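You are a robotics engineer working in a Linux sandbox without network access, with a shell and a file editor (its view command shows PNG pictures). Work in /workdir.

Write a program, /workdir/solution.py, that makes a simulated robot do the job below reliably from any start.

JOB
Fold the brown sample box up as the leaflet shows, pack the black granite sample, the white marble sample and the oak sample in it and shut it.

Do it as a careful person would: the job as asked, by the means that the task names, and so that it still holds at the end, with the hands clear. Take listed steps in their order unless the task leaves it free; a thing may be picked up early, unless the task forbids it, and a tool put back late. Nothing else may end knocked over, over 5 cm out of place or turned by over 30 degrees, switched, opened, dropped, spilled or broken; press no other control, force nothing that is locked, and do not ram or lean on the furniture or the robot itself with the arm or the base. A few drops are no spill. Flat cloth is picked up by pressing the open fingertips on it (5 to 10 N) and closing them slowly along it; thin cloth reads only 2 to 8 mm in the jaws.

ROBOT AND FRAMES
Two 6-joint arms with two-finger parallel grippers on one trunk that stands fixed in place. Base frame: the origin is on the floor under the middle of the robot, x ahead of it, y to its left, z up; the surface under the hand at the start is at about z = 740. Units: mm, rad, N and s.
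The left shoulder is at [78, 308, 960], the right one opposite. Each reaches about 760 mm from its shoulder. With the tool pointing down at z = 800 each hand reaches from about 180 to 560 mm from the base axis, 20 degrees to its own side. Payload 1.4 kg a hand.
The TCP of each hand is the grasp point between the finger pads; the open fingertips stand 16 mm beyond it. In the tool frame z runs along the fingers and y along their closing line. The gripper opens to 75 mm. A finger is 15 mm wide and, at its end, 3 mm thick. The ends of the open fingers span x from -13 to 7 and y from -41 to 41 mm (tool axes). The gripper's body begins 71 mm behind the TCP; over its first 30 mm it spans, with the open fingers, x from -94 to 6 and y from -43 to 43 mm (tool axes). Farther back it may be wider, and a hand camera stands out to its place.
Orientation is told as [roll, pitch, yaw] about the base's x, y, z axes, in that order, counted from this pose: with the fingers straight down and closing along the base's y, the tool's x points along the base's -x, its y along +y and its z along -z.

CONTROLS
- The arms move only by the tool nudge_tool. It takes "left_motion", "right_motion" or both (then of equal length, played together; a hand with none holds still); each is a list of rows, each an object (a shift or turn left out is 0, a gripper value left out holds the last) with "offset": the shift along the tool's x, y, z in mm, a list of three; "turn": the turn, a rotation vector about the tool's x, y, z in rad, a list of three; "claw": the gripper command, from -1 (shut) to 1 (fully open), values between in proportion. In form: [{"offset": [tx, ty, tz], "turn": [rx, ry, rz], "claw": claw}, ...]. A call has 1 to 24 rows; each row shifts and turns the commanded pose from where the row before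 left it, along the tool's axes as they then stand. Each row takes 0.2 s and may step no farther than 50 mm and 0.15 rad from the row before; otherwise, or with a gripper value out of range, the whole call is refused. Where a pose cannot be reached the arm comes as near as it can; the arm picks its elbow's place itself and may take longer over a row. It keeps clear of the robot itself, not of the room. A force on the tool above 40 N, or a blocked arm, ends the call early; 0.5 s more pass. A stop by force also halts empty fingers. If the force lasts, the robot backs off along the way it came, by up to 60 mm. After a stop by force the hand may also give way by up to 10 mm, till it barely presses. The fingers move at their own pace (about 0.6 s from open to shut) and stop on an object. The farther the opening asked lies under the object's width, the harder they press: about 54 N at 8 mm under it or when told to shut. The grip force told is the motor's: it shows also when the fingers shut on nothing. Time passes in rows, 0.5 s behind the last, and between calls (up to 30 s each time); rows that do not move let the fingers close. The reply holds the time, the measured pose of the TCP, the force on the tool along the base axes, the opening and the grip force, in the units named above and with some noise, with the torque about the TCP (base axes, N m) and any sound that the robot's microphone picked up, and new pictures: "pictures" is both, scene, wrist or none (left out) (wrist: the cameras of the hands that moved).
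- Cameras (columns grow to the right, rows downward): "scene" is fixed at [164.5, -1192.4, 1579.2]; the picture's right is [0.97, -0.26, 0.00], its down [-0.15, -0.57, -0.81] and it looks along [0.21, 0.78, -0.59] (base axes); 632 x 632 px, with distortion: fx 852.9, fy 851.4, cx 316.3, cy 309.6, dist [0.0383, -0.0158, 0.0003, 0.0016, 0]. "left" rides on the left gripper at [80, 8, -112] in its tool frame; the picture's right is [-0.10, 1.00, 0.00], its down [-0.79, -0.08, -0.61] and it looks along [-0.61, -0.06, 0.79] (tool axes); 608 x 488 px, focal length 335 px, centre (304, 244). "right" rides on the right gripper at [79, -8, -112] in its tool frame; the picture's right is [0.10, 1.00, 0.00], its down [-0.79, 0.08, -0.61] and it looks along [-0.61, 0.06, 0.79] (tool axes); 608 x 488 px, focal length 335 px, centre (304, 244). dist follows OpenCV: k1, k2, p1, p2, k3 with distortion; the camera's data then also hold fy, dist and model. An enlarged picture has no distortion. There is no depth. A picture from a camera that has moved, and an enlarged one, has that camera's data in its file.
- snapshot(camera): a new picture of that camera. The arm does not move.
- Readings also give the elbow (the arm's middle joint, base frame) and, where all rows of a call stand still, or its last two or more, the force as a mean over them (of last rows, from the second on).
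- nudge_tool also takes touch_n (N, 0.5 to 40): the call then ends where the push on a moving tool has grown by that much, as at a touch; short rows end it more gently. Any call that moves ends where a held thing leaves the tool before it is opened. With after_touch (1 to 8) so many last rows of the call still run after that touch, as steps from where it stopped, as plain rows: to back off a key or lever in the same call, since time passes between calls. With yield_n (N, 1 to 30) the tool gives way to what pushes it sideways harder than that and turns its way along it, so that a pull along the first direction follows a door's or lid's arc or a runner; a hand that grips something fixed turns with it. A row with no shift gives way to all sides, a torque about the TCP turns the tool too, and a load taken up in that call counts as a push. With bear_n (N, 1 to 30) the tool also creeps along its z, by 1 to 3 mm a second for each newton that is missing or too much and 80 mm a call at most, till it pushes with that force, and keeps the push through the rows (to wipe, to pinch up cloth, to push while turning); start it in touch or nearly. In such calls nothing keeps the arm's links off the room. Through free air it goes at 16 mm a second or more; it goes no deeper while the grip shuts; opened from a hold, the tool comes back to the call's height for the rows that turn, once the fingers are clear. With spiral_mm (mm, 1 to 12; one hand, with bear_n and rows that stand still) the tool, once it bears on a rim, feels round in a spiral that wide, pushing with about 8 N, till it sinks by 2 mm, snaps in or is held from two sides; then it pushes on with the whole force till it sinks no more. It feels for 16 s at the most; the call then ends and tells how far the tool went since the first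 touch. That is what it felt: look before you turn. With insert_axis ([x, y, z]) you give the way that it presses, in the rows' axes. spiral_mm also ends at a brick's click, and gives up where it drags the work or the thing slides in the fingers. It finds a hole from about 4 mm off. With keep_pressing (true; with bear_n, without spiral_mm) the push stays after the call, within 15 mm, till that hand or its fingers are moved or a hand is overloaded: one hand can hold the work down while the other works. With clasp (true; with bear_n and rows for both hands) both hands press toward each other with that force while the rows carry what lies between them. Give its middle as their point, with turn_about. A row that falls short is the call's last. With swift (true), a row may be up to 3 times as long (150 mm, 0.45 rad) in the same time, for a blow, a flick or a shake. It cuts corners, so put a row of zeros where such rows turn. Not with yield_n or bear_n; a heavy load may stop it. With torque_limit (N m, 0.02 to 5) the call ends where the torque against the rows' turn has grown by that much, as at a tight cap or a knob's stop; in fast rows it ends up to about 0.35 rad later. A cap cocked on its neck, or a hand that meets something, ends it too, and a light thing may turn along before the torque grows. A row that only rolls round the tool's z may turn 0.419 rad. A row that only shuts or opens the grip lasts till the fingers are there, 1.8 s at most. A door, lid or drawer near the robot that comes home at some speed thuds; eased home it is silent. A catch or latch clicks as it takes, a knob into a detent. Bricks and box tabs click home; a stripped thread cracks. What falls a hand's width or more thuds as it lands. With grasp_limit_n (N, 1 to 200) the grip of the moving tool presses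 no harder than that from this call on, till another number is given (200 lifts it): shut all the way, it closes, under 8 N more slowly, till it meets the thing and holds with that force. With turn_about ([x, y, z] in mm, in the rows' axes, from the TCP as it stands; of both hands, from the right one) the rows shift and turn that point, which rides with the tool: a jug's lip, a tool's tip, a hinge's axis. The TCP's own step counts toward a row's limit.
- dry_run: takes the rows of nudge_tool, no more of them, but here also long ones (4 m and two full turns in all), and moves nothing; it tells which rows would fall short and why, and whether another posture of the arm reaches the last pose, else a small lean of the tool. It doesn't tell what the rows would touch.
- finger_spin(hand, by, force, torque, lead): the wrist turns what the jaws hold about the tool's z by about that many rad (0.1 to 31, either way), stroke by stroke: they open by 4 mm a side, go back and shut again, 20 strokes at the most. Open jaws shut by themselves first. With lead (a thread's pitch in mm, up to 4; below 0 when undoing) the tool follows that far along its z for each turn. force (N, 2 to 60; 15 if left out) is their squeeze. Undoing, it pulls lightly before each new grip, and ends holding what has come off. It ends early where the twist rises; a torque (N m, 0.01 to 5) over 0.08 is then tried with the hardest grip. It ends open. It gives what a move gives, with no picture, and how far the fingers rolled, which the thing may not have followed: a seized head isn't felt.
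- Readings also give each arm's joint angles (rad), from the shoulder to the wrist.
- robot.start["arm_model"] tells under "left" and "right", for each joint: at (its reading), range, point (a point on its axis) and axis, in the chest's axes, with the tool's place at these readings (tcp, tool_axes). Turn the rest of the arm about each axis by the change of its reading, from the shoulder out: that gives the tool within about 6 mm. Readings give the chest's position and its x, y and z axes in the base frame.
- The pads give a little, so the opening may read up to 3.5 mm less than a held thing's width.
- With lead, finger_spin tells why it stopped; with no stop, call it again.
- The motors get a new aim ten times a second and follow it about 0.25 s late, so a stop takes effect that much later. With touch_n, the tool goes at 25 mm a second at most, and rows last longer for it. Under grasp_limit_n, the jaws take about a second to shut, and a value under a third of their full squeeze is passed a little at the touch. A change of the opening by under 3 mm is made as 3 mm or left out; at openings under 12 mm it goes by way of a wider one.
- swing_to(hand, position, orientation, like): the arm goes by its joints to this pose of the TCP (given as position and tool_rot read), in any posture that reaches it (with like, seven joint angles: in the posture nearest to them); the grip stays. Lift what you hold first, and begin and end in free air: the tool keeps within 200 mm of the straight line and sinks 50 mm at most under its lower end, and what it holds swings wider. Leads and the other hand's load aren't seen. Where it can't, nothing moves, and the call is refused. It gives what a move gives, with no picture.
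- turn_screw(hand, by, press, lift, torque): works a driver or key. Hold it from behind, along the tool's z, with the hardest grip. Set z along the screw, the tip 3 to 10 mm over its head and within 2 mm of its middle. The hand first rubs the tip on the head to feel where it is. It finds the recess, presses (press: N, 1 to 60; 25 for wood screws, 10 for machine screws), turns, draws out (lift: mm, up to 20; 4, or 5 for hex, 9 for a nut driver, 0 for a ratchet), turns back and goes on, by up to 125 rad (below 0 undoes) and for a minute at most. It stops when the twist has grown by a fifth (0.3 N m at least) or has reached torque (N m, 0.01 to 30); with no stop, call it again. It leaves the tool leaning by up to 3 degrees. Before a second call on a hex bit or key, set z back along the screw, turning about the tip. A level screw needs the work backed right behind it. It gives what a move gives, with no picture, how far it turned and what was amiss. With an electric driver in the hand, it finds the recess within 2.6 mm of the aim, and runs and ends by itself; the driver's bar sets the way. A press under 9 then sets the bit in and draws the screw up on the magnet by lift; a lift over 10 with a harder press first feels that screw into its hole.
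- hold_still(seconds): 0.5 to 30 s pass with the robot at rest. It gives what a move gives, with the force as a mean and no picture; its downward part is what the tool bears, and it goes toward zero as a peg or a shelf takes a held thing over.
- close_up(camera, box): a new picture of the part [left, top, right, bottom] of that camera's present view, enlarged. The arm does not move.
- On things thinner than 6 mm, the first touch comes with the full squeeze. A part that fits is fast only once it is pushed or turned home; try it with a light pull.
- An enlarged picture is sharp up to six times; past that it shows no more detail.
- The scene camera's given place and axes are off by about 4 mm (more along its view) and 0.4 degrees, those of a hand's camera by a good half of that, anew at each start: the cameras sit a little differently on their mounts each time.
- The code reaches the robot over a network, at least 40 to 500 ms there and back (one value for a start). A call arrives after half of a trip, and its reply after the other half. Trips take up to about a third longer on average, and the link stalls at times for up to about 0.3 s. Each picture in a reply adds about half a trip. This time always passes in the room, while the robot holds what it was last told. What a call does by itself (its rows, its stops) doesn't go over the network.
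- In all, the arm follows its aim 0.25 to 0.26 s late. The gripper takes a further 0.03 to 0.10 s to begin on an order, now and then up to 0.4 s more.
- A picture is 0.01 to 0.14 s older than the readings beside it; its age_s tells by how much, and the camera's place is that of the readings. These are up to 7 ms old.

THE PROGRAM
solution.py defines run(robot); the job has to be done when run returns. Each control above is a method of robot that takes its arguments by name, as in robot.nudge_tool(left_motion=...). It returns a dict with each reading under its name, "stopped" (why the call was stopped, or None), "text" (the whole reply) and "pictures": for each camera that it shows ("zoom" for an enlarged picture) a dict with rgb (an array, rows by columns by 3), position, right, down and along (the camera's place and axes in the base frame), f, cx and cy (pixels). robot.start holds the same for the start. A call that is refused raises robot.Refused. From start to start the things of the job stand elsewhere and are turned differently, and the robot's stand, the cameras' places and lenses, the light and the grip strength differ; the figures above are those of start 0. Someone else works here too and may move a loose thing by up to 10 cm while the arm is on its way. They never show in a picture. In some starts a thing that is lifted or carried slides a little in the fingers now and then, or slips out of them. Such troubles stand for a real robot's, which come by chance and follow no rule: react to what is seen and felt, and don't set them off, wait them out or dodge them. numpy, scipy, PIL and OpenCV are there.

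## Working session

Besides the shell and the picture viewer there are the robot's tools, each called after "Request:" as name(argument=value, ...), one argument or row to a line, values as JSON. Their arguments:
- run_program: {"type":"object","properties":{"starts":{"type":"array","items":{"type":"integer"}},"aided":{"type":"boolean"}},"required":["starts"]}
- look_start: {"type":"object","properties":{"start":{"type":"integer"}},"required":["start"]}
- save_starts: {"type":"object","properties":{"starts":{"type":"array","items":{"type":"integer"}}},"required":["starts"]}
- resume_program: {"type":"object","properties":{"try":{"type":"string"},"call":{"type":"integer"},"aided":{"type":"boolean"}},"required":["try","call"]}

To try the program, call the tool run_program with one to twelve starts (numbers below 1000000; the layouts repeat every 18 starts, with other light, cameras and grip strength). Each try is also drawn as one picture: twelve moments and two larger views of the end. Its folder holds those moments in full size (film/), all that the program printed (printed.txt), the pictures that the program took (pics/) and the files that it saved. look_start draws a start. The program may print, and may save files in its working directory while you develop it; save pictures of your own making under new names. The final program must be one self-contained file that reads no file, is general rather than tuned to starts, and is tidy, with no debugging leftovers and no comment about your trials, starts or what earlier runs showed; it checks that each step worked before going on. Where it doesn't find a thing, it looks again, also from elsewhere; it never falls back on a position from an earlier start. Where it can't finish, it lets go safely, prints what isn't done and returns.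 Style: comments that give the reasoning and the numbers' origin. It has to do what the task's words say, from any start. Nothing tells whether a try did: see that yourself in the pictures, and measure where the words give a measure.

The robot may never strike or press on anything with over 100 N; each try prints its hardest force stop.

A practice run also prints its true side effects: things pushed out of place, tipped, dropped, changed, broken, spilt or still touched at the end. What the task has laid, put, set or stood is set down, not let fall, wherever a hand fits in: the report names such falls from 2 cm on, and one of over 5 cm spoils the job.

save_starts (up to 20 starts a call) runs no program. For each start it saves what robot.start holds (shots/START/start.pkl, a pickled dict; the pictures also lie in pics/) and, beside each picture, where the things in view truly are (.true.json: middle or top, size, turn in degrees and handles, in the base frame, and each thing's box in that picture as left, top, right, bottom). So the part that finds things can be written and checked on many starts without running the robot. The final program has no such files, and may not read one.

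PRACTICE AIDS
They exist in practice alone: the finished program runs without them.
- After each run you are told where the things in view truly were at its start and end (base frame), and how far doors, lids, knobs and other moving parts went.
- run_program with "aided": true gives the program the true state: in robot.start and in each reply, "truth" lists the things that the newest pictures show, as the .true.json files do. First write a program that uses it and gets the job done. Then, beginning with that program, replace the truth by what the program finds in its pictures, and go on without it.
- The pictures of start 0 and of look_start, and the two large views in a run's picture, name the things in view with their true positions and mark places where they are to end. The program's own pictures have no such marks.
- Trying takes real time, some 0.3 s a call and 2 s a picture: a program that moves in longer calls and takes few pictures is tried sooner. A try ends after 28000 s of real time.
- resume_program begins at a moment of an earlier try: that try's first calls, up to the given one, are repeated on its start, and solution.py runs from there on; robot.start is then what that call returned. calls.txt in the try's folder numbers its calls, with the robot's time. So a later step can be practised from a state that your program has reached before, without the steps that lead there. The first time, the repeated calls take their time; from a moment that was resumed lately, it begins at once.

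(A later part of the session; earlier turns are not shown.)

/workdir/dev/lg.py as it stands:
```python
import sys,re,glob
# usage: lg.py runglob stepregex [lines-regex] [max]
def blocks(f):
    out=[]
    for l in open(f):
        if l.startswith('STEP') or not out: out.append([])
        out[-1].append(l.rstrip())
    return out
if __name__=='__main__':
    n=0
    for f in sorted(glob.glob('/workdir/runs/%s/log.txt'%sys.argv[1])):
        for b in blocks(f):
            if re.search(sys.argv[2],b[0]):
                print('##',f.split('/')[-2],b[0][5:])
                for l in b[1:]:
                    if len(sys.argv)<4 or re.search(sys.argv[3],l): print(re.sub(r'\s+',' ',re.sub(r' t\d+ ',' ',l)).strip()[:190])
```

```bash
cd /workdir && python3 dev/lg.py '073_start36' '^STEP front wall call 335' | cut -c1-100 | sed 's/ box(.*//; s/ [fn]fe[0-9]*//g; s/ [fn]s[0-9]*//g' | sed -n 12,38p;  python3 dev/lg.py '073_start45' '^STEP front wall call 308' | cut -c1-100 | sed 's/ box(.*//; s/ [fn]fe[0-9]*//g; s/ [fn]s[0-9]*//g' | sed -n 14,42p;  python3 dev/lg.py '073_start42' '^STEP front wall call 417' | cut -c1-100 | sed 's/ box(.*//; s/ [fn]fe[0-9]*//g; s/ [fn]s[0-9]*//g' | sed -n 12,26p
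```

```text
347 l(6,59,55.8) e(6,-16,32) w28.6 g0 F10 front95 top59 inner15
348 l(4,59,52.7) e(4,-8,3) w50.7 g0 F8 front92 top56 inner33
349 l(-11,70,11.3) e(-11,3,-35) w51.0 g1 F4 front88 top87 inner56
350 l(15,67,6.4) e(-45,-3,-5) w30.7 g4 F12 inner65
351 l(15,67,8.8) e(-45,-2,4) w28.3 g2 F4 inner69 SLIP
352 l(16,68,6.5) e(-44,-2,1) w28.9 g5 F24 r(5,-68,1.3) e(1,1,1) w60.1 g0 F19 inner68
353 l(16,69,2.8) e(-44,-1,-2) w28.9 g5 F33
354 l(18,66,4.2) e(-42,-4,-0) w35.9 g0 F33 inner60
355 l(21,64,10.7) e(-39,-6,1) w34.3 g3 F3 front89 top86 inner62
356 l(27,69,13.7) e(-33,-10,4) w20.5 g22 F6 front90 inner76
357 l(27,69,12.9) e(-33,-9,8) w20.0 g25 F25 top84 inner78
358 l(27,72,8.4) e(-33,-6,4) w19.8 g24 F33
359 l(27,72,8.9) e(-33,-5,5) w15.9 g34 F34 top73 inner97
360 l(27,70,9.2) e(-33,-8,5) w21.6 g0 F34 inner88
361 l(45,68,22.2) e(-15,-10,13) w21.6 g2 F1 front88 top74 inner84
362 l(48,70,23.8) e(-12,-8,14) w13.5 g21 F1 front91 top72 inner98
363 l(50,72,23.6) e(-10,-6,18) w11.4 g26 F23 top69 inner105
364 l(49,73,18.9) e(-11,-5,15) w11.4 g24 F32
365 l(49,73,19.0) e(-11,-4,15) w11.4 g16 F33
366 l(46,69,14.5) e(-14,-9,10) w22.6 g1 F32 front89 top71
367 l(48,67,19.8) e(-12,-11,10) w22.4 g0 F2
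368 l(58,72,20.9) e(-2,-6,12) w8.8 g26 F0 inner109
369 l(58,72,20.4) e(-2,-6,15) w8.8 g26 F23
370 l(57,76,15.1) e(-3,-2,11) w8.8 g27 F31 top73 inner107
371 l(58,76,13.3) e(-2,-2,9) w9.1 g54 F31 top91 inner90
372 l(60,62,20.2) e(-0,-16,16) w33.8 g0 F4 inner88
373 l(57,77,113.0) e(-3,-0,-7) w34.1 g0 F-3
322 l(51,76,9.4) e(1,5,-19) w43.8 g1 F8 front88 top96 inner58
323 l(-50,65,13.1) e(10,-5,2) w30.1 g1 F6 inner54
324 l(-50,65,12.8) e(10,-5,1) w28.0 g5 F19 inner57
325 l(-51,66,10.4) e(9,-4,-1) w28.0 g5 F28
326 l(-52,67,11.0) e(8,-3,-0) w36.8 g0 F29 front91 inner54
327 l(-52,63,17.3) e(8,-7,1) w37.1 g1 F-1 front88 top95 inner48
328 l(-52,70,16.2) e(8,-8,0) w21.3 g22 F0 inner65
329 l(-53,68,14.5) e(7,-10,3) w20.6 g21 F19 top92 inner68
330 l(-54,69,11.2) e(6,-9,0) w20.6 g22 F29
331 l(-54,69,10.7) e(6,-9,-0) w18.9 g48 F28 top88 inner75
332 l(-55,70,11.3) e(5,-7,0) w22.0 g0 F28
333 l(-52,70,18.2) e(8,-8,2) w22.4 g2 F-0 inner71
334 l(-52,71,18.2) e(8,-7,2) w18.5 g22 F-0 top86 inner78
335 l(-53,69,16.5) e(7,-9,5) w17.8 g22 F19 top84 inner81
336 l(-54,71,14.7) e(6,-7,4) w17.8 g21 F28
337 l(-54,71,14.6) e(6,-7,4) w16.1 g57 F29 top81 inner86
338 l(-55,73,14.0) e(5,-5,3) w22.0 g0 F29
339 l(-52,73,18.4) e(8,-5,2) w22.0 g1 F-1
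340 l(-52,72,19.0) e(8,-6,3) w15.4 g21 F-1 top78 inner91
341 l(-52,72,16.7) e(8,-6,5) w15.0 g23 F21 inner92
342 l(-53,72,15.1) e(7,-5,4) w15.0 g22 F28
343 l(-53,74,14.5) e(7,-4,3) w12.6 g28 F30 front89 top72 inner102
344 l(-53,77,14.4) e(7,-1,3) w22.0 g0 F29 top70 inner103
345 l(-53,78,18.9) e(8,-0,3) w22.4 g1 F-1 top71 inner102
346 l(-52,76,18.6) e(8,-2,2) w9.1 g21 F0 inner109
347 l(-51,75,16.5) e(9,-3,5) w9.1 g21 F21
348 l(-52,76,14.0) e(8,-2,3) w9.1 g22 F28 top80 inner100 ! heard: click, click
349 l(-51,78,15.5) e(9,0,4) w33.9 g0 F-1 top91 inner88
350 l(-52,79,113.2) e(8,1,-7) w33.9 g0 F-3
429 l(-4,74,34.8) e(-4,-1,11) w56.2 g1 F7 front72 top62 inner46
430 l(3,62,36.3) e(3,-13,12) w50.2 g0 F4 front81
431 l(5,68,45.4) e(5,-7,21) w30.6 g7 F9 r(-1,-68,0.3) e(1,-0,0) w59.8 g0 F22 front85 top33 inner76 f
432 l(-5,97,19.2) e(-5,30,-20) w51.4 g1 F4 front20 top55 inner45
433 l(38,109,13.2) e(-22,39,2) w31.0 g0 F18 front14 top61
434 l(37,107,14.7) e(-23,37,3) w28.6 g3 F27 front16 top69
435 l(35,109,9.6) e(-25,39,-2) w28.5 g3 F35
436 l(36,106,10.1) e(-24,37,-1) w35.4 g0 F36 top63
437 l(44,102,19.4) e(-16,32,3) w37.0 g2 F3 front18 top65 inner47
438 l(45,115,10.8) e(-15,37,-5) w14.1 g27 F3 front0 top69 inner44
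439 l(45,114,9.2) e(-15,36,-3) w14.1 g26 F24
440 l(44,115,4.5) e(-16,38,-7) w14.1 g26 F32
441 l(44,115,4.5) e(-16,38,-7) w14.1 g53 F31
442 l(45,113,3.0) e(-15,35,-8) w22.7 g3 F31 top55 inner60
443 l(48,112,9.8) e(-12,34,-6) w22.2 g2 F1 top62 inner55
```

```bash
cd /workdir && ls && wc -l src/*.py && cat mk.sh && cat dev/e.py
```

```text
dev
mk.sh
pics
runs
shots
solution.py
src
src_v1
src_v10
src_v2
src_v3
src_v4
src_v5
src_v6
src_v7
src_v8
src_v9
start0
    77 src/a_geo.py
   185 src/b_arm.py
   174 src/c_rig.py
    79 src/d_box.py
   240 src/e_vis.py
   153 src/f_survey.py
    86 src/g_room.py
   121 src/h_track.py
    91 src/k_stance.py
    73 src/l_site.py
   408 src/m_moves.py
    76 src/n_pack.py
   117 src/w_flow.py
   156 src/x_dev.py
  2036 total
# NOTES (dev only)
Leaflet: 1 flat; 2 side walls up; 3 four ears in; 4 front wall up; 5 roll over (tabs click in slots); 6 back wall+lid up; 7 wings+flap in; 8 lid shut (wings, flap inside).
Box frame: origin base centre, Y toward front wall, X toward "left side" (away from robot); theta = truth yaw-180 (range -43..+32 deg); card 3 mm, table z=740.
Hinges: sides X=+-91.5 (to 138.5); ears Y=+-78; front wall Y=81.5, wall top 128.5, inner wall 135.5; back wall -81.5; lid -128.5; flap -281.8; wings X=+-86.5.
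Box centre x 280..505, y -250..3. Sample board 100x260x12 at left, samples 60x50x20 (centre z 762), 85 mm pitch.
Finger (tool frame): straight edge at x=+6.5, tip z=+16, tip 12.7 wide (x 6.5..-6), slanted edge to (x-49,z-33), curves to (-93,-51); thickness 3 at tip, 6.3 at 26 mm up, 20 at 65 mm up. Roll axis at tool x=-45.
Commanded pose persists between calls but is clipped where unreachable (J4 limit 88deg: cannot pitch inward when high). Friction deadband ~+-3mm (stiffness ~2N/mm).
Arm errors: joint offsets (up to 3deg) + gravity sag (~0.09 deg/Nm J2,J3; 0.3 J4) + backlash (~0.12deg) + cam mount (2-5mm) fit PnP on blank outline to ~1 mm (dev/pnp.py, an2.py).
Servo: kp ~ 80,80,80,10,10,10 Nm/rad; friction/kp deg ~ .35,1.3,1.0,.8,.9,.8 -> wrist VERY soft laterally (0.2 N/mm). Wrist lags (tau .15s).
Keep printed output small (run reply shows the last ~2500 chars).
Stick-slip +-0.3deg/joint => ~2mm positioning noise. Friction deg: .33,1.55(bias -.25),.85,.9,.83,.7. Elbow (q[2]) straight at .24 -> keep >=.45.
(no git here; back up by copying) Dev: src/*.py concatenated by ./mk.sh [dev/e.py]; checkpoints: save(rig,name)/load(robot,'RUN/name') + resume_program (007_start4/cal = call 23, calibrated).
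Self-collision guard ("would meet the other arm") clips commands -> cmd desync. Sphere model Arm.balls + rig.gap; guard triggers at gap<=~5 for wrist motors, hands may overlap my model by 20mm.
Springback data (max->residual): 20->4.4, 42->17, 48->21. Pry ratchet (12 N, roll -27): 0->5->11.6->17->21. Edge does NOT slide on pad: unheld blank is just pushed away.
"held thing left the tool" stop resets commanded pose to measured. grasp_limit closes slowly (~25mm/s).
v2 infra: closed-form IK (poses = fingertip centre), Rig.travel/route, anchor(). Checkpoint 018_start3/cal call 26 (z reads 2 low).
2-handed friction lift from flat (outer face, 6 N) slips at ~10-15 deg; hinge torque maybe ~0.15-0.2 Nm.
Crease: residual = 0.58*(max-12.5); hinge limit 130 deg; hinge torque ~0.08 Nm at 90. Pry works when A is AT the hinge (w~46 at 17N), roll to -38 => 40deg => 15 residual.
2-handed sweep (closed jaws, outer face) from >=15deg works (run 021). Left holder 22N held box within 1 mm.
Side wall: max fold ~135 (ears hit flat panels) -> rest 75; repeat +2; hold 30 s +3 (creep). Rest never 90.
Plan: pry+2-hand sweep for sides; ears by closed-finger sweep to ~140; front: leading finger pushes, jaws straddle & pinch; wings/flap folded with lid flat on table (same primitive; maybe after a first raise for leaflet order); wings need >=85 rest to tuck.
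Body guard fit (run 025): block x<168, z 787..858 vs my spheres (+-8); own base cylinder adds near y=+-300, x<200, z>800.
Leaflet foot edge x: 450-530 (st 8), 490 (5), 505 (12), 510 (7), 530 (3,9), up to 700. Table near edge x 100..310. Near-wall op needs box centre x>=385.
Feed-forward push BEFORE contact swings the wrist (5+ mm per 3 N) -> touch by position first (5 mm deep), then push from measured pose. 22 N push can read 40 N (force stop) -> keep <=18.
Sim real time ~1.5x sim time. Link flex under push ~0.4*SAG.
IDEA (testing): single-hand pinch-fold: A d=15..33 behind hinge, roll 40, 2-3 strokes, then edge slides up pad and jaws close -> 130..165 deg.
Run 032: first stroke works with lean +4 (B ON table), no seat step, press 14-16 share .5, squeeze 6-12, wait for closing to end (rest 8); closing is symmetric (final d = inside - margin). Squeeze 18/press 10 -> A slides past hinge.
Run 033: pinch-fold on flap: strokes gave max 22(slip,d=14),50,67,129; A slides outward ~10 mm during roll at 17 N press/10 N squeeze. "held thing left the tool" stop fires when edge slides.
Run 034: SINGLE-HAND stroke() WORKS: flap 2 strokes -> 141 (rest 78); side 3 strokes -> 135 (rest 72). Edge slides on pad when rel angle >~34 (mu~0.6). First stroke needs tilt<=10..15 (far edge x<=500). ckpt 034_start16/farside call 101.
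Run 035: flap reaches >=160 (d=36 too big: B slips past edge -> use d<=30). Ear sweep works (138-153 -> rest 75-84) but lowers side rest by ~8 and can jam if side is pushed past 90 (push far out/low). A stop seems to reset BOTH hands' commands.
#!/bin/bash
cd /workdir; cat src/[a-w]_*.py src/x_dev.py ${1:-dev/e.py} > solution.py; python3 -c "import ast;ast.parse(open('solution.py').read())"
def run(robot):
    global PATIENCE
    PATIENCE = 6
    Dev.stop = lambda what: Dev.t > 1900
    dev_run(robot)
```

```bash
cd /workdir && cat src/a_geo.py src/b_arm.py src/c_rig.py
```

```text
import collections
import math
import re

import cv2
import numpy as np
from scipy.ndimage import map_coordinates
from scipy.optimize import least_squares
from scipy.spatial.transform import Rotation

A = np.array
DOWN = np.diag([-1.0, 1.0, -1.0])
HANDS = ("left", "right")
EX, EY, EZ = np.eye(3)


def rv(v):
    """Rotation matrix of a rotation vector."""
    x, y, z = v
    a = math.sqrt(x * x + y * y + z * z)
    if a < 1e-12:
        return np.eye(3)
    K = A([[0, -z, y], [z, 0, -x], [-y, x, 0]]) / a
    return np.eye(3) + math.sin(a) * K + (1 - math.cos(a)) * K @ K


def logr(R):
    """Rotation vector of a rotation matrix."""
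    w = A([R[2, 1] - R[1, 2], R[0, 2] - R[2, 0], R[1, 0] - R[0, 1]]) / 2
    s, c = math.sqrt(w @ w), (R[0, 0] + R[1, 1] + R[2, 2] - 1) / 2
    if c < -0.99:
        return Rotation.from_matrix(R).as_rotvec()
    return w if s < 1e-9 else w * math.atan2(s, c) / s


def Rx(deg):
    return rv(EX * math.radians(deg))


def Ry(deg):
    return rv(EY * math.radians(deg))


def Rz(deg):
    return rv(EZ * math.radians(deg))


def from_rpy(rpy):
    return Rotation.from_euler("xyz", rpy).as_matrix() @ DOWN


def to_rpy(R):
    return Rotation.from_matrix(R @ DOWN).as_euler("xyz")


def unit(v):
    return v / (np.linalg.norm(v, axis=-1, keepdims=True) + 1e-12)


def sind(deg):
    return math.sin(math.radians(deg))


def cosd(deg):
    return math.cos(math.radians(deg))


def cross(a, b):
    return a[..., [1, 2, 0]] * b[..., [2, 0, 1]] - a[..., [2, 0, 1]] * b[..., [1, 2, 0]]


def rots(axis, deg):
    return Rotation.from_rotvec(np.radians(deg)[..., None] * axis).as_matrix()


def pose_grid(*ranges):
    return np.stack(np.meshgrid(*ranges, indexing="ij"), -1).reshape(-1, len(ranges)).astype(float)


# ---------------------------------------------------------------- one arm
JOINTS = [0, 1, 3, 4, 5, 6]  # the third reading is a dummy
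# Link lengths, from robot.start["arm_model"] turned to all-zero readings.
SHOULDER_OUT, SHOULDER_Z, UPPER, FORE, FORE_BEND, WRIST = 20.0, 960.0, 264.0, 252.24, 0.2402, 74.0
ROLL_OFFSET, HAND, TIP = 44.0, 182.3, 16.0
KP = A([80, 80, 80, 10, 10, 10.0])
STICK = np.radians([0.35, 0.5, 0.45, 0.8, 0.8, 0.75])
STICK_PER_NM = np.radians([0, 0.09, 0.09, 0.38, 0.2, 0])
DROOP = np.radians([0, -0.1, 0, 0, 0, 0])
BACKLASH = np.radians([0.14, 0.05, 0.04, 0.06, 0.10, 0.09])
SAG = np.radians([0, 0.08, 0.1, 0.25, 0.3, 0.1])
MASS = A([1.5, 1.0, 0.45, 0.4, 0.8])
LINK_RADII = A([36.0] * 5 + [46] + [40] + [35] * 5 + [45] + [38, 36, 36])
HAND_BALLS = A([[-44, 0, -181, 34], [-44, 0, -151, 30], [-44, 0, -121, 30]]
               + [[x, y, -94, 13] for x in (-84, -45, -4) for y in (-31, 0, 31)]
               + [[5, 3, -133, 10], [30, 5, -132, 8], [55, 7, -131, 8], [84, 8, -133, 18]], float)
FINGER_BALLS = A([[0, 1, -4, 4], [-4, 2, -16, 8], [-12, 3, -36, 13], [-6, 8, -64, 13], [-36, 8, -60, 14], [-62, 9, -73, 11],
                  [-84, 9, -76, 10]], float)


def dot(a, b):
    return (a * b).sum(-1)


class Arm:
    """Kinematics; poses are those of the point midway between the fingertips. All of it takes stacks of poses."""

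    def __init__(self, name, start):
        self.name, self.side = name, 1 if name == "left" else -1
        self.base = A([60.0, 300.0 * self.side, SHOULDER_Z])
        self.lim = A(start["arm_model"][name]["range"])[JOINTS]
        self.lim[2, 0] = 0.45
        cam = start["pictures"][name]
        R = from_rpy(start[name + "_tool_rot"])
        self.cam_p = R.T @ (cam["position"] - A(start[name + "_position"])) - TIP * EZ
        U, _, V = np.linalg.svd(R.T @ np.c_[cam["right"], cam["down"], cam["along"]])
        self.cam_R, self.f, self.centre = U @ V, cam["f"], A([cam["cx"], cam["cy"]])
        self.shape = cam["rgb"].shape[:2]
        self.cal, self.cast = np.zeros(21), np.zeros(2)
        self.lag = np.zeros(6)
        self.q = A(start["arm_model"][name]["at"])[JOINTS]
        self.claw = 1.0
        self.read(start)
        self.resync()

    def resync(self):
        self.cmd, self.aim, self.way, self.flex = self.q.copy(), self.q.copy(), np.zeros(6), np.zeros(6)
        self.trim = np.zeros((2, 6))
        self.synced, self.push = False, None

    def chain(self, q):
        """Tip, tool axes, and each joint's point and axis."""
        s = -self.side
        q = [q[..., i, None] for i in range(6)]
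        out = np.cos(s * q[0]) * EX + np.sin(s * q[0]) * EY
        ey = np.cos(s * q[0]) * EY - np.sin(s * q[0]) * EX

        def way(a):
            return out * np.sin(a) + EZ * np.cos(a)
        pitch = q[1] + q[2] + q[3]
        P1 = self.base + SHOULDER_OUT * out
        P2 = P1 + UPPER * way(q[1])
        P3 = P2 + FORE * way(q[1] + q[2] - FORE_BEND)
        P4 = P3 + WRIST * way(pitch)
        ex = way(pitch + math.pi / 2)
        z = s * np.cos(q[4]) * ey + np.sin(q[4]) * way(pitch)
        x = ex * np.cos(q[5]) + s * cross(z, ex) * np.sin(q[5])
        return (P4 + ROLL_OFFSET * x + HAND * z, np.stack([x, cross(z, x), z], -1),
                np.stack([self.base + 0 * out, P1, P2, P3, P4, P4], -2), np.stack([s * EZ + 0 * out, ey, ey, ey, s * ex, s * z], -2))

    def fk(self, q):
        return self.chain(q)[:2]

    def jac(self, q):
        p, R, P, W = self.chain(q)
        return np.vstack([cross(W, p - P).T, W.T])

    def weight(self, q):
        """The torques (N m) of the links' weight."""
        p, R, P, W = self.chain(q)
        com = np.concatenate([(P[..., 1:5, :] + P[..., 2:6, :]) / 2, (p + R @ [-44, 0, -116])[..., None, :]], -2)
        above = np.triu(np.ones((6, 6)))[:, 1:] * MASS * 9.81e-3
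        d = above @ com - above.sum(1)[:, None] * P
        return W[..., 1] * d[..., 0] - W[..., 0] * d[..., 1]

    def bend(self, q, cal=None):
        """What the true joint angles have over the read ones: offsets, and sag under the links' weight."""
        cal = self.cal if cal is None else cal
        return cal[:6] + SAG * self.weight(q) * (1 + cal[[12, 12, 13, 14, 14, 14]])

    def true(self, q=None, cal=None):
        """The pose that the fingertips truly have at these readings, or now."""
        q = self.q + self.lag - self.flex if q is None else q
        cal = self.cal if cal is None else cal
        p, R = self.fk(q + self.bend(q, cal))
        stand = rv(cal[18:])
        return self.base + cal[15:18] + (p - self.base) @ stand.T, stand @ R

    def camera(self, p, R, cal=None):
        cal = self.cal if cal is None else cal
        return p + R @ (self.cam_p + cal[6:9]), R @ rv(cal[9:12]) @ self.cam_R

    def ik(self, p, R):
        """Joint readings that truly give this pose, and how far (rad) they keep from their limits."""
        s, stand = -self.side, rv(self.cal[18:])
        x, z = R[..., 0] @ stand, R[..., 2] @ stand
        w = (p - self.base - self.cal[15:18]) @ stand - ROLL_OFFSET * x - HAND * z
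        az = np.arctan2(w[..., 1], w[..., 0])[..., None]
        out, ey = np.cos(az) * EX + np.sin(az) * EY, np.cos(az) * EY - np.sin(az) * EX
        pitch = np.arctan2(dot(z, out), z[..., 2]) % (2 * math.pi)
        ex = out * np.cos(pitch)[..., None] - EZ * np.sin(pitch)[..., None]
        r, h = dot(w, out) - SHOULDER_OUT - WRIST * np.sin(pitch), w[..., 2] - WRIST * np.cos(pitch)
        c = (r * r + h * h - UPPER ** 2 - FORE ** 2) / (2 * UPPER * FORE)
        elbow = np.arccos(np.clip(c, -1, 1))
        q1 = np.arctan2(r, h) - np.arctan2(FORE * np.sin(elbow), UPPER + FORE * np.cos(elbow))
        q = np.stack([s * az[..., 0], q1, elbow + FORE_BEND, pitch - q1 - elbow - FORE_BEND,
                      np.arccos(np.clip(s * dot(z, ey), -1, 1)), np.arctan2(s * dot(cross(z, ex), x), dot(ex, x))], -1)
        q = q - self.bend(q - self.cal[:6])
        return q, np.minimum(q - self.lim[:, 0], self.lim[:, 1] - q).min(-1) - np.maximum(c - 1, 0)

    def balls(self, q, width):
        """The arm as spheres (centres, radii): links, wrist motors, gripper, camera, fingers."""
        p, R, P, W = self.chain(q + self.cal[:6])
        P = [P[..., i, None, :] for i in range(6)]
        fore, t = P[3] - P[2], np.linspace(0, 1, 7)[:, None]
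        knee = P[3] - 245 / FORE * (fore * math.cos(FORE_BEND) + cross(W[..., 2, None, :], fore) * math.sin(FORE_BEND))
        motor = W[..., 4, None, :] * self.side
        finger = FINGER_BALLS + [0, width / 2, 0, 0]
        hand = np.vstack([HAND_BALLS * [1, self.side, 1, 1], finger, finger * [1, -1, 1, 1]])
        C = np.concatenate([P[1] + t[1:] * (P[2] - P[1]), knee + t * (P[3] - knee), (P[3] + P[4]) / 2 + 20 * motor,
                            P[4] + 39 * motor, P[4] + 64 * motor, hand[:, :3] @ np.swapaxes(R, -1, -2) + p[..., None, :]], -2)
        return C, np.r_[LINK_RADII, hand[:, 3]]

    def read(self, reply):
        # The pose is told more finely than the joint angles, so it refines them.
        q = A(reply[self.name + "_joint angles"])[JOINTS]
        p, R = self.fk(q)
        told = from_rpy(reply[self.name + "_tool_rot"])
        w = A([1, 1, 1, 500, 500, 500.0]) / 0.25
        e = np.r_[A(reply[self.name + "_position"]) + TIP * told[:, 2] - p, logr(told @ R.T)] * w
        J = self.jac(q) * w[:, None]
        q = q + np.linalg.solve(J.T @ J + np.eye(6) / 0.001 ** 2, J.T @ e)
        self.lag = np.clip(self.lag - (q - self.q), -BACKLASH, BACKLASH)
        self.q = q
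        self.width = reply[self.name + "_grip_width"]
        self.grip = reply[self.name + "_finger_force"]
        self.force = A(reply[self.name + "_wrist_force"])

    def tip(self):
        return self.true()[0]

    def load(self, q, push):
        """Joint torques (N m) with which the tip pushes so (N, and N mm)."""
        return np.zeros(6) if push is None else self.jac(q)[:len(push)].T @ push * 1e-3

    def pressing(self, q, force):
        """The joint command with which the tip presses down so hard at q: it is what the robot checks for collisions."""
        p, R, P, W = self.chain(q)
        return q - force * 1e-3 * cross(W, p[..., None, :] - P)[..., 2] / KP

    def command(self, q, push):
        """Joint command that brings the joints to q against their friction while the tip pushes."""
        torque = self.load(q, push)
        flex = 0.4 * SAG * torque
        self.way = np.clip(self.way + (q + flex - self.aim - self.flex) / np.radians(0.06), -1, 1)
        self.aim, self.flex = q, flex
        stick = STICK + STICK_PER_NM * np.abs(torque - self.weight(q))
        trim = (self.trim[0] * (1 - self.way) + self.trim[1] * (1 + self.way)) / 2
        cmd = q + flex + self.way * stick + trim + DROOP + torque / KP
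        return np.clip(cmd, self.lim[:, 0] - [0, 0, 0.12, 0, 0, 0] + 0.01, self.lim[:, 1] - 0.01)

    def rows(self, q, claw):
        """The rows of nudge_tool that lead from each of these joint commands to the next."""
        p, R = self.fk(q)
        p = p - TIP * R[..., 2]
        return [{"offset": ((p[k + 1] - p[k]) @ R[k]).tolist(), "turn": logr(R[k].T @ R[k + 1]).tolist(), "claw": float(claw)}
                for k in range(len(q) - 1)]

    def learn(self):
        """At rest in free air: what a joint lacks of its aim it will lack again nearby, when it goes the same way."""
        lack = np.clip(self.aim - self.q, -0.015, 0.015)
        self.trim += np.outer([1, 1], lack) * np.where(np.outer([-1, 1], self.way) > -0.5, 1, 0.3)
        self.aim = self.aim - lack


# ---------------------------------------------------------------- both arms
TABLE = 740.0


def block(centre, half, R=np.eye(3)):
    return A(centre, float), A(half, float), R


PLATE = block([-20, 0, 822], [199, 450, 42])  # what the arms stand on, as far out as dry_run keeps the hands from it


PACE = A([400, 400, 400, 300, 250, 250])


def claw_of(width):
    return width / 37.5 - 1


def other(h):
    return "left" if h == "right" else "right"


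class Failed(Exception):
    pass


class Moved(Exception):
    pass


class Rig:
    def __init__(self, robot):
        self.robot = robot
        self.arms = {h: Arm(h, robot.start) for h in HANDS}
        self.blocks = []
        self.rng = np.random.default_rng(0)
        self.box = self.firm = self.clear = None
        self.samples, self.loose, self.done = {}, {}, set()
        self.setbacks, self.lost_at = 0, None
        self.clicked = self.rechecked = False

    def call(self, name, **kw):
        try:
            r = getattr(self.robot, name)(**kw)
        except self.robot.Refused as refusal:
            raise Failed("%s was refused: %s" % (name, refusal))
        if "left_position" in r:
            for arm in self.arms.values():
                arm.read(r)
            self.clicked |= "click" in r["text"]
        return r

    def anchor(self, h):
        """Rows are relative to a commanded pose that is never told; swing_to sets it outright."""
        arm = self.arms[h]
        q = arm.q.copy()
        p, R = arm.fk(q)
        try:
            self.call("swing_to", hand=h, position=(p - TIP * R[:, 2]).tolist(), orientation=to_rpy(R).tolist(),
                      like=np.insert(q, 2, 0).tolist())
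        except Failed:
            return
        arm.resync()
        arm.cmd, arm.synced = q, True

    def play(self, tracks, rest=1, **kw):
        """tracks: hand -> list of (joints, claw, push), one a row."""
        n = max(len(t) for t in tracks.values()) + rest
        tracks = {h: list(t) + [t[-1]] * (n - len(t)) for h, t in tracks.items()}
        cmds = {}
        for h, t in tracks.items():
            arm = self.arms[h]
            cmds[h] = A([arm.cmd] + [arm.command(q, f) for q, c, f in t])
            arm.cmd, arm.claw, arm.push = cmds[h][-1], *t[-1][1:]
        rows, step_of = {h: [] for h in tracks}, []
        for i in range(n):
            for parts in range(1, 99):
                new = {h: self.arms[h].rows(np.linspace(q[i], q[i + 1], parts + 1), tracks[h][i][1]) for h, q in cmds.items()}
                if all(np.linalg.norm(r["offset"]) < 48 and np.linalg.norm(r["turn"]) < 0.145 for rs in new.values() for r in rs):
                    break
            step_of += [i] * parts
            for h in tracks:
                rows[h] += new[h]
        size = math.ceil(len(step_of) / math.ceil(len(step_of) / 24))
        for i in range(0, len(step_of), size):
            r = self.call("nudge_tool", **{h + "_motion": rs[i:i + size] for h, rs in rows.items()}, **kw)
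            if r["stopped"] or "out of reach" in r["text"]:
                pressing = {h: [(arm.aim, arm.claw, arm.push)] for h, arm in self.arms.items() if arm.push is not None}
                for arm in self.arms.values():
                    arm.resync()
                if "left the tool" not in r["text"]:
                    raise Failed("the move was cut short")
                row = re.search(r"in row (\d+)", r["text"])
                k = step_of[min(i + (int(row[1]) - 1 if row else size), len(step_of) - 1)]
                return self.play(pressing | {h: t[k:] for h, t in tracks.items()}, rest=0, **kw)

    def line(self, h, poses, step=8.0, claw=None, push=None):
        """Track that takes the fingertips in straight lines through poses [(tip, R), ...]."""
        arm = self.arms[h]
        p, R = arm.true(arm.aim)
        claw = arm.claw if claw is None else claw
        ps, Rs = [], []
        for p1, R1 in poses:
            w = logr(R1 @ R.T)
            n = max(1, math.ceil(max(np.linalg.norm(p1 - p), np.linalg.norm(w) * 200) / step - 0.01))
            ps += [p + (p1 - p) * k / n for k in range(1, n + 1)]
            Rs += [rv(w * k / n) @ R for k in range(1, n + 1)]
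            p, R = A(p1, float), R1
        q = arm.ik(A(ps), A(Rs))[0]
        return [(qk, claw, push) for qk in np.clip(q, arm.lim[:, 0], arm.lim[:, 1])]

    def go(self, h, p, R, step=8.0, claw=None, push=None, **kw):
        return self.play({h: self.line(h, [(A(p, float), R)], step, claw, push)}, **kw)

    def gap(self, h, q, width, others=None, blocks=(), fingers=True, fixed=True):
        """Least distance from the arm at q to the other arm (at others: joints and width), the plate and the blocks."""
        C, r = self.arms[h].balls(q, width)
        mate = self.arms[other(h)]
        out = np.full(C.shape[:-2], 999.0)
        for qo, wo in [(mate.aim, mate.width)] if others is None else others:
            Co, ro = mate.balls(qo, wo)
            d2 = dot(C, C)[..., None] + dot(Co, Co)[..., None, :] - 2 * C @ np.swapaxes(Co, -1, -2)
            out = np.minimum(out, (np.sqrt(np.maximum(d2, 0)) - r[:, None] - ro).min((-1, -2)) - 20)
        n = None if fingers else -2 * len(FINGER_BALLS)
        if fixed:
            shoulder = np.maximum(np.abs(C[..., 13:, :] - self.arms[h].base + 35 * EZ) - 45 * EZ, 0)
            out = np.minimum(out, (np.sqrt(dot(shoulder, shoulder)) - r[13:]).min(-1) - 75)
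        for k, (centre, half, R) in enumerate([PLATE, *self.blocks, *blocks] if fixed else []):
            part = slice(6, n if k > len(self.blocks) else None)
            d = np.maximum(np.abs((C[..., part, :] - centre) @ R) - half, 0)
            out = np.minimum(out, (np.sqrt(dot(d, d)) - r[part]).min(-1))
        return out

    def routes(self, h, goal, width, blocks=()):
        """Joint paths to goal that keep 12 mm clear, or as clear as its ends: straight, or by random via points."""
        arm = self.arms[h]
        start = arm.aim
        blocks = [block([0, 0, TABLE - 20], [2000, 2000, 45]), *blocks]
        need = min(12, self.gap(h, A([start, goal]), width, blocks=blocks).min() - 2)

        def free(a, b):
            t = np.linspace(0, 1, 24)[:, None, None]
            return self.gap(h, a + t * (b - a), width, blocks=blocks).min(0) >= need
        if free(start[None], goal[None])[0]:
            yield [goal]
        for spread in (0.2, 0.35, 0.5, 0.7):
            t = self.rng.uniform(0, 1, (60, 1))
            via = np.clip(start + t * (goal - start) + self.rng.normal(0, spread, (60, 6)), arm.lim[:, 0] + 0.1, arm.lim[:, 1] - 0.1)
            first, second = via[free(start[None], via)], via[free(via, goal[None])]
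            options = [[a, goal] for a in first if (a == second).all(1).any()]
            if not options and len(second):
                options = [[a, b, goal] for a in first[:12] for b in second[free(a[None], second)]]
            yield from sorted(options, key=lambda o: np.linalg.norm(np.diff([start] + o, axis=0) * PACE, axis=1).sum())[:3]

    def travel(self, h, goal, claw=None, blocks=(), rest=1):
        arm = self.arms[h]
        claw = arm.claw if claw is None else claw
        if not arm.synced:
            self.anchor(h)
        arm.trim *= 0.5
        for route in self.routes(h, goal, max(arm.width, (claw + 1) * 37.5), blocks):
            path = [arm.aim]
            for q in route:
                path += list(np.linspace(path[-1], q, 2 + int((np.abs(q - path[-1]) * PACE).max() / 35))[1:])
            few = A([arm.cmd] + path[:0:-math.ceil(len(path) / 24)][::-1])
            if "fall short" not in self.call("dry_run", **{h + "_motion": arm.rows(few, claw)})["text"]:
                return self.play({h: [(q, claw, None) for q in path[1:]]}, rest=rest)
        raise Failed("no free way for the %s arm" % h)

    def error(self, h):
        arm = self.arms[h]
        return arm.tip() - arm.true(arm.aim)[0]
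```

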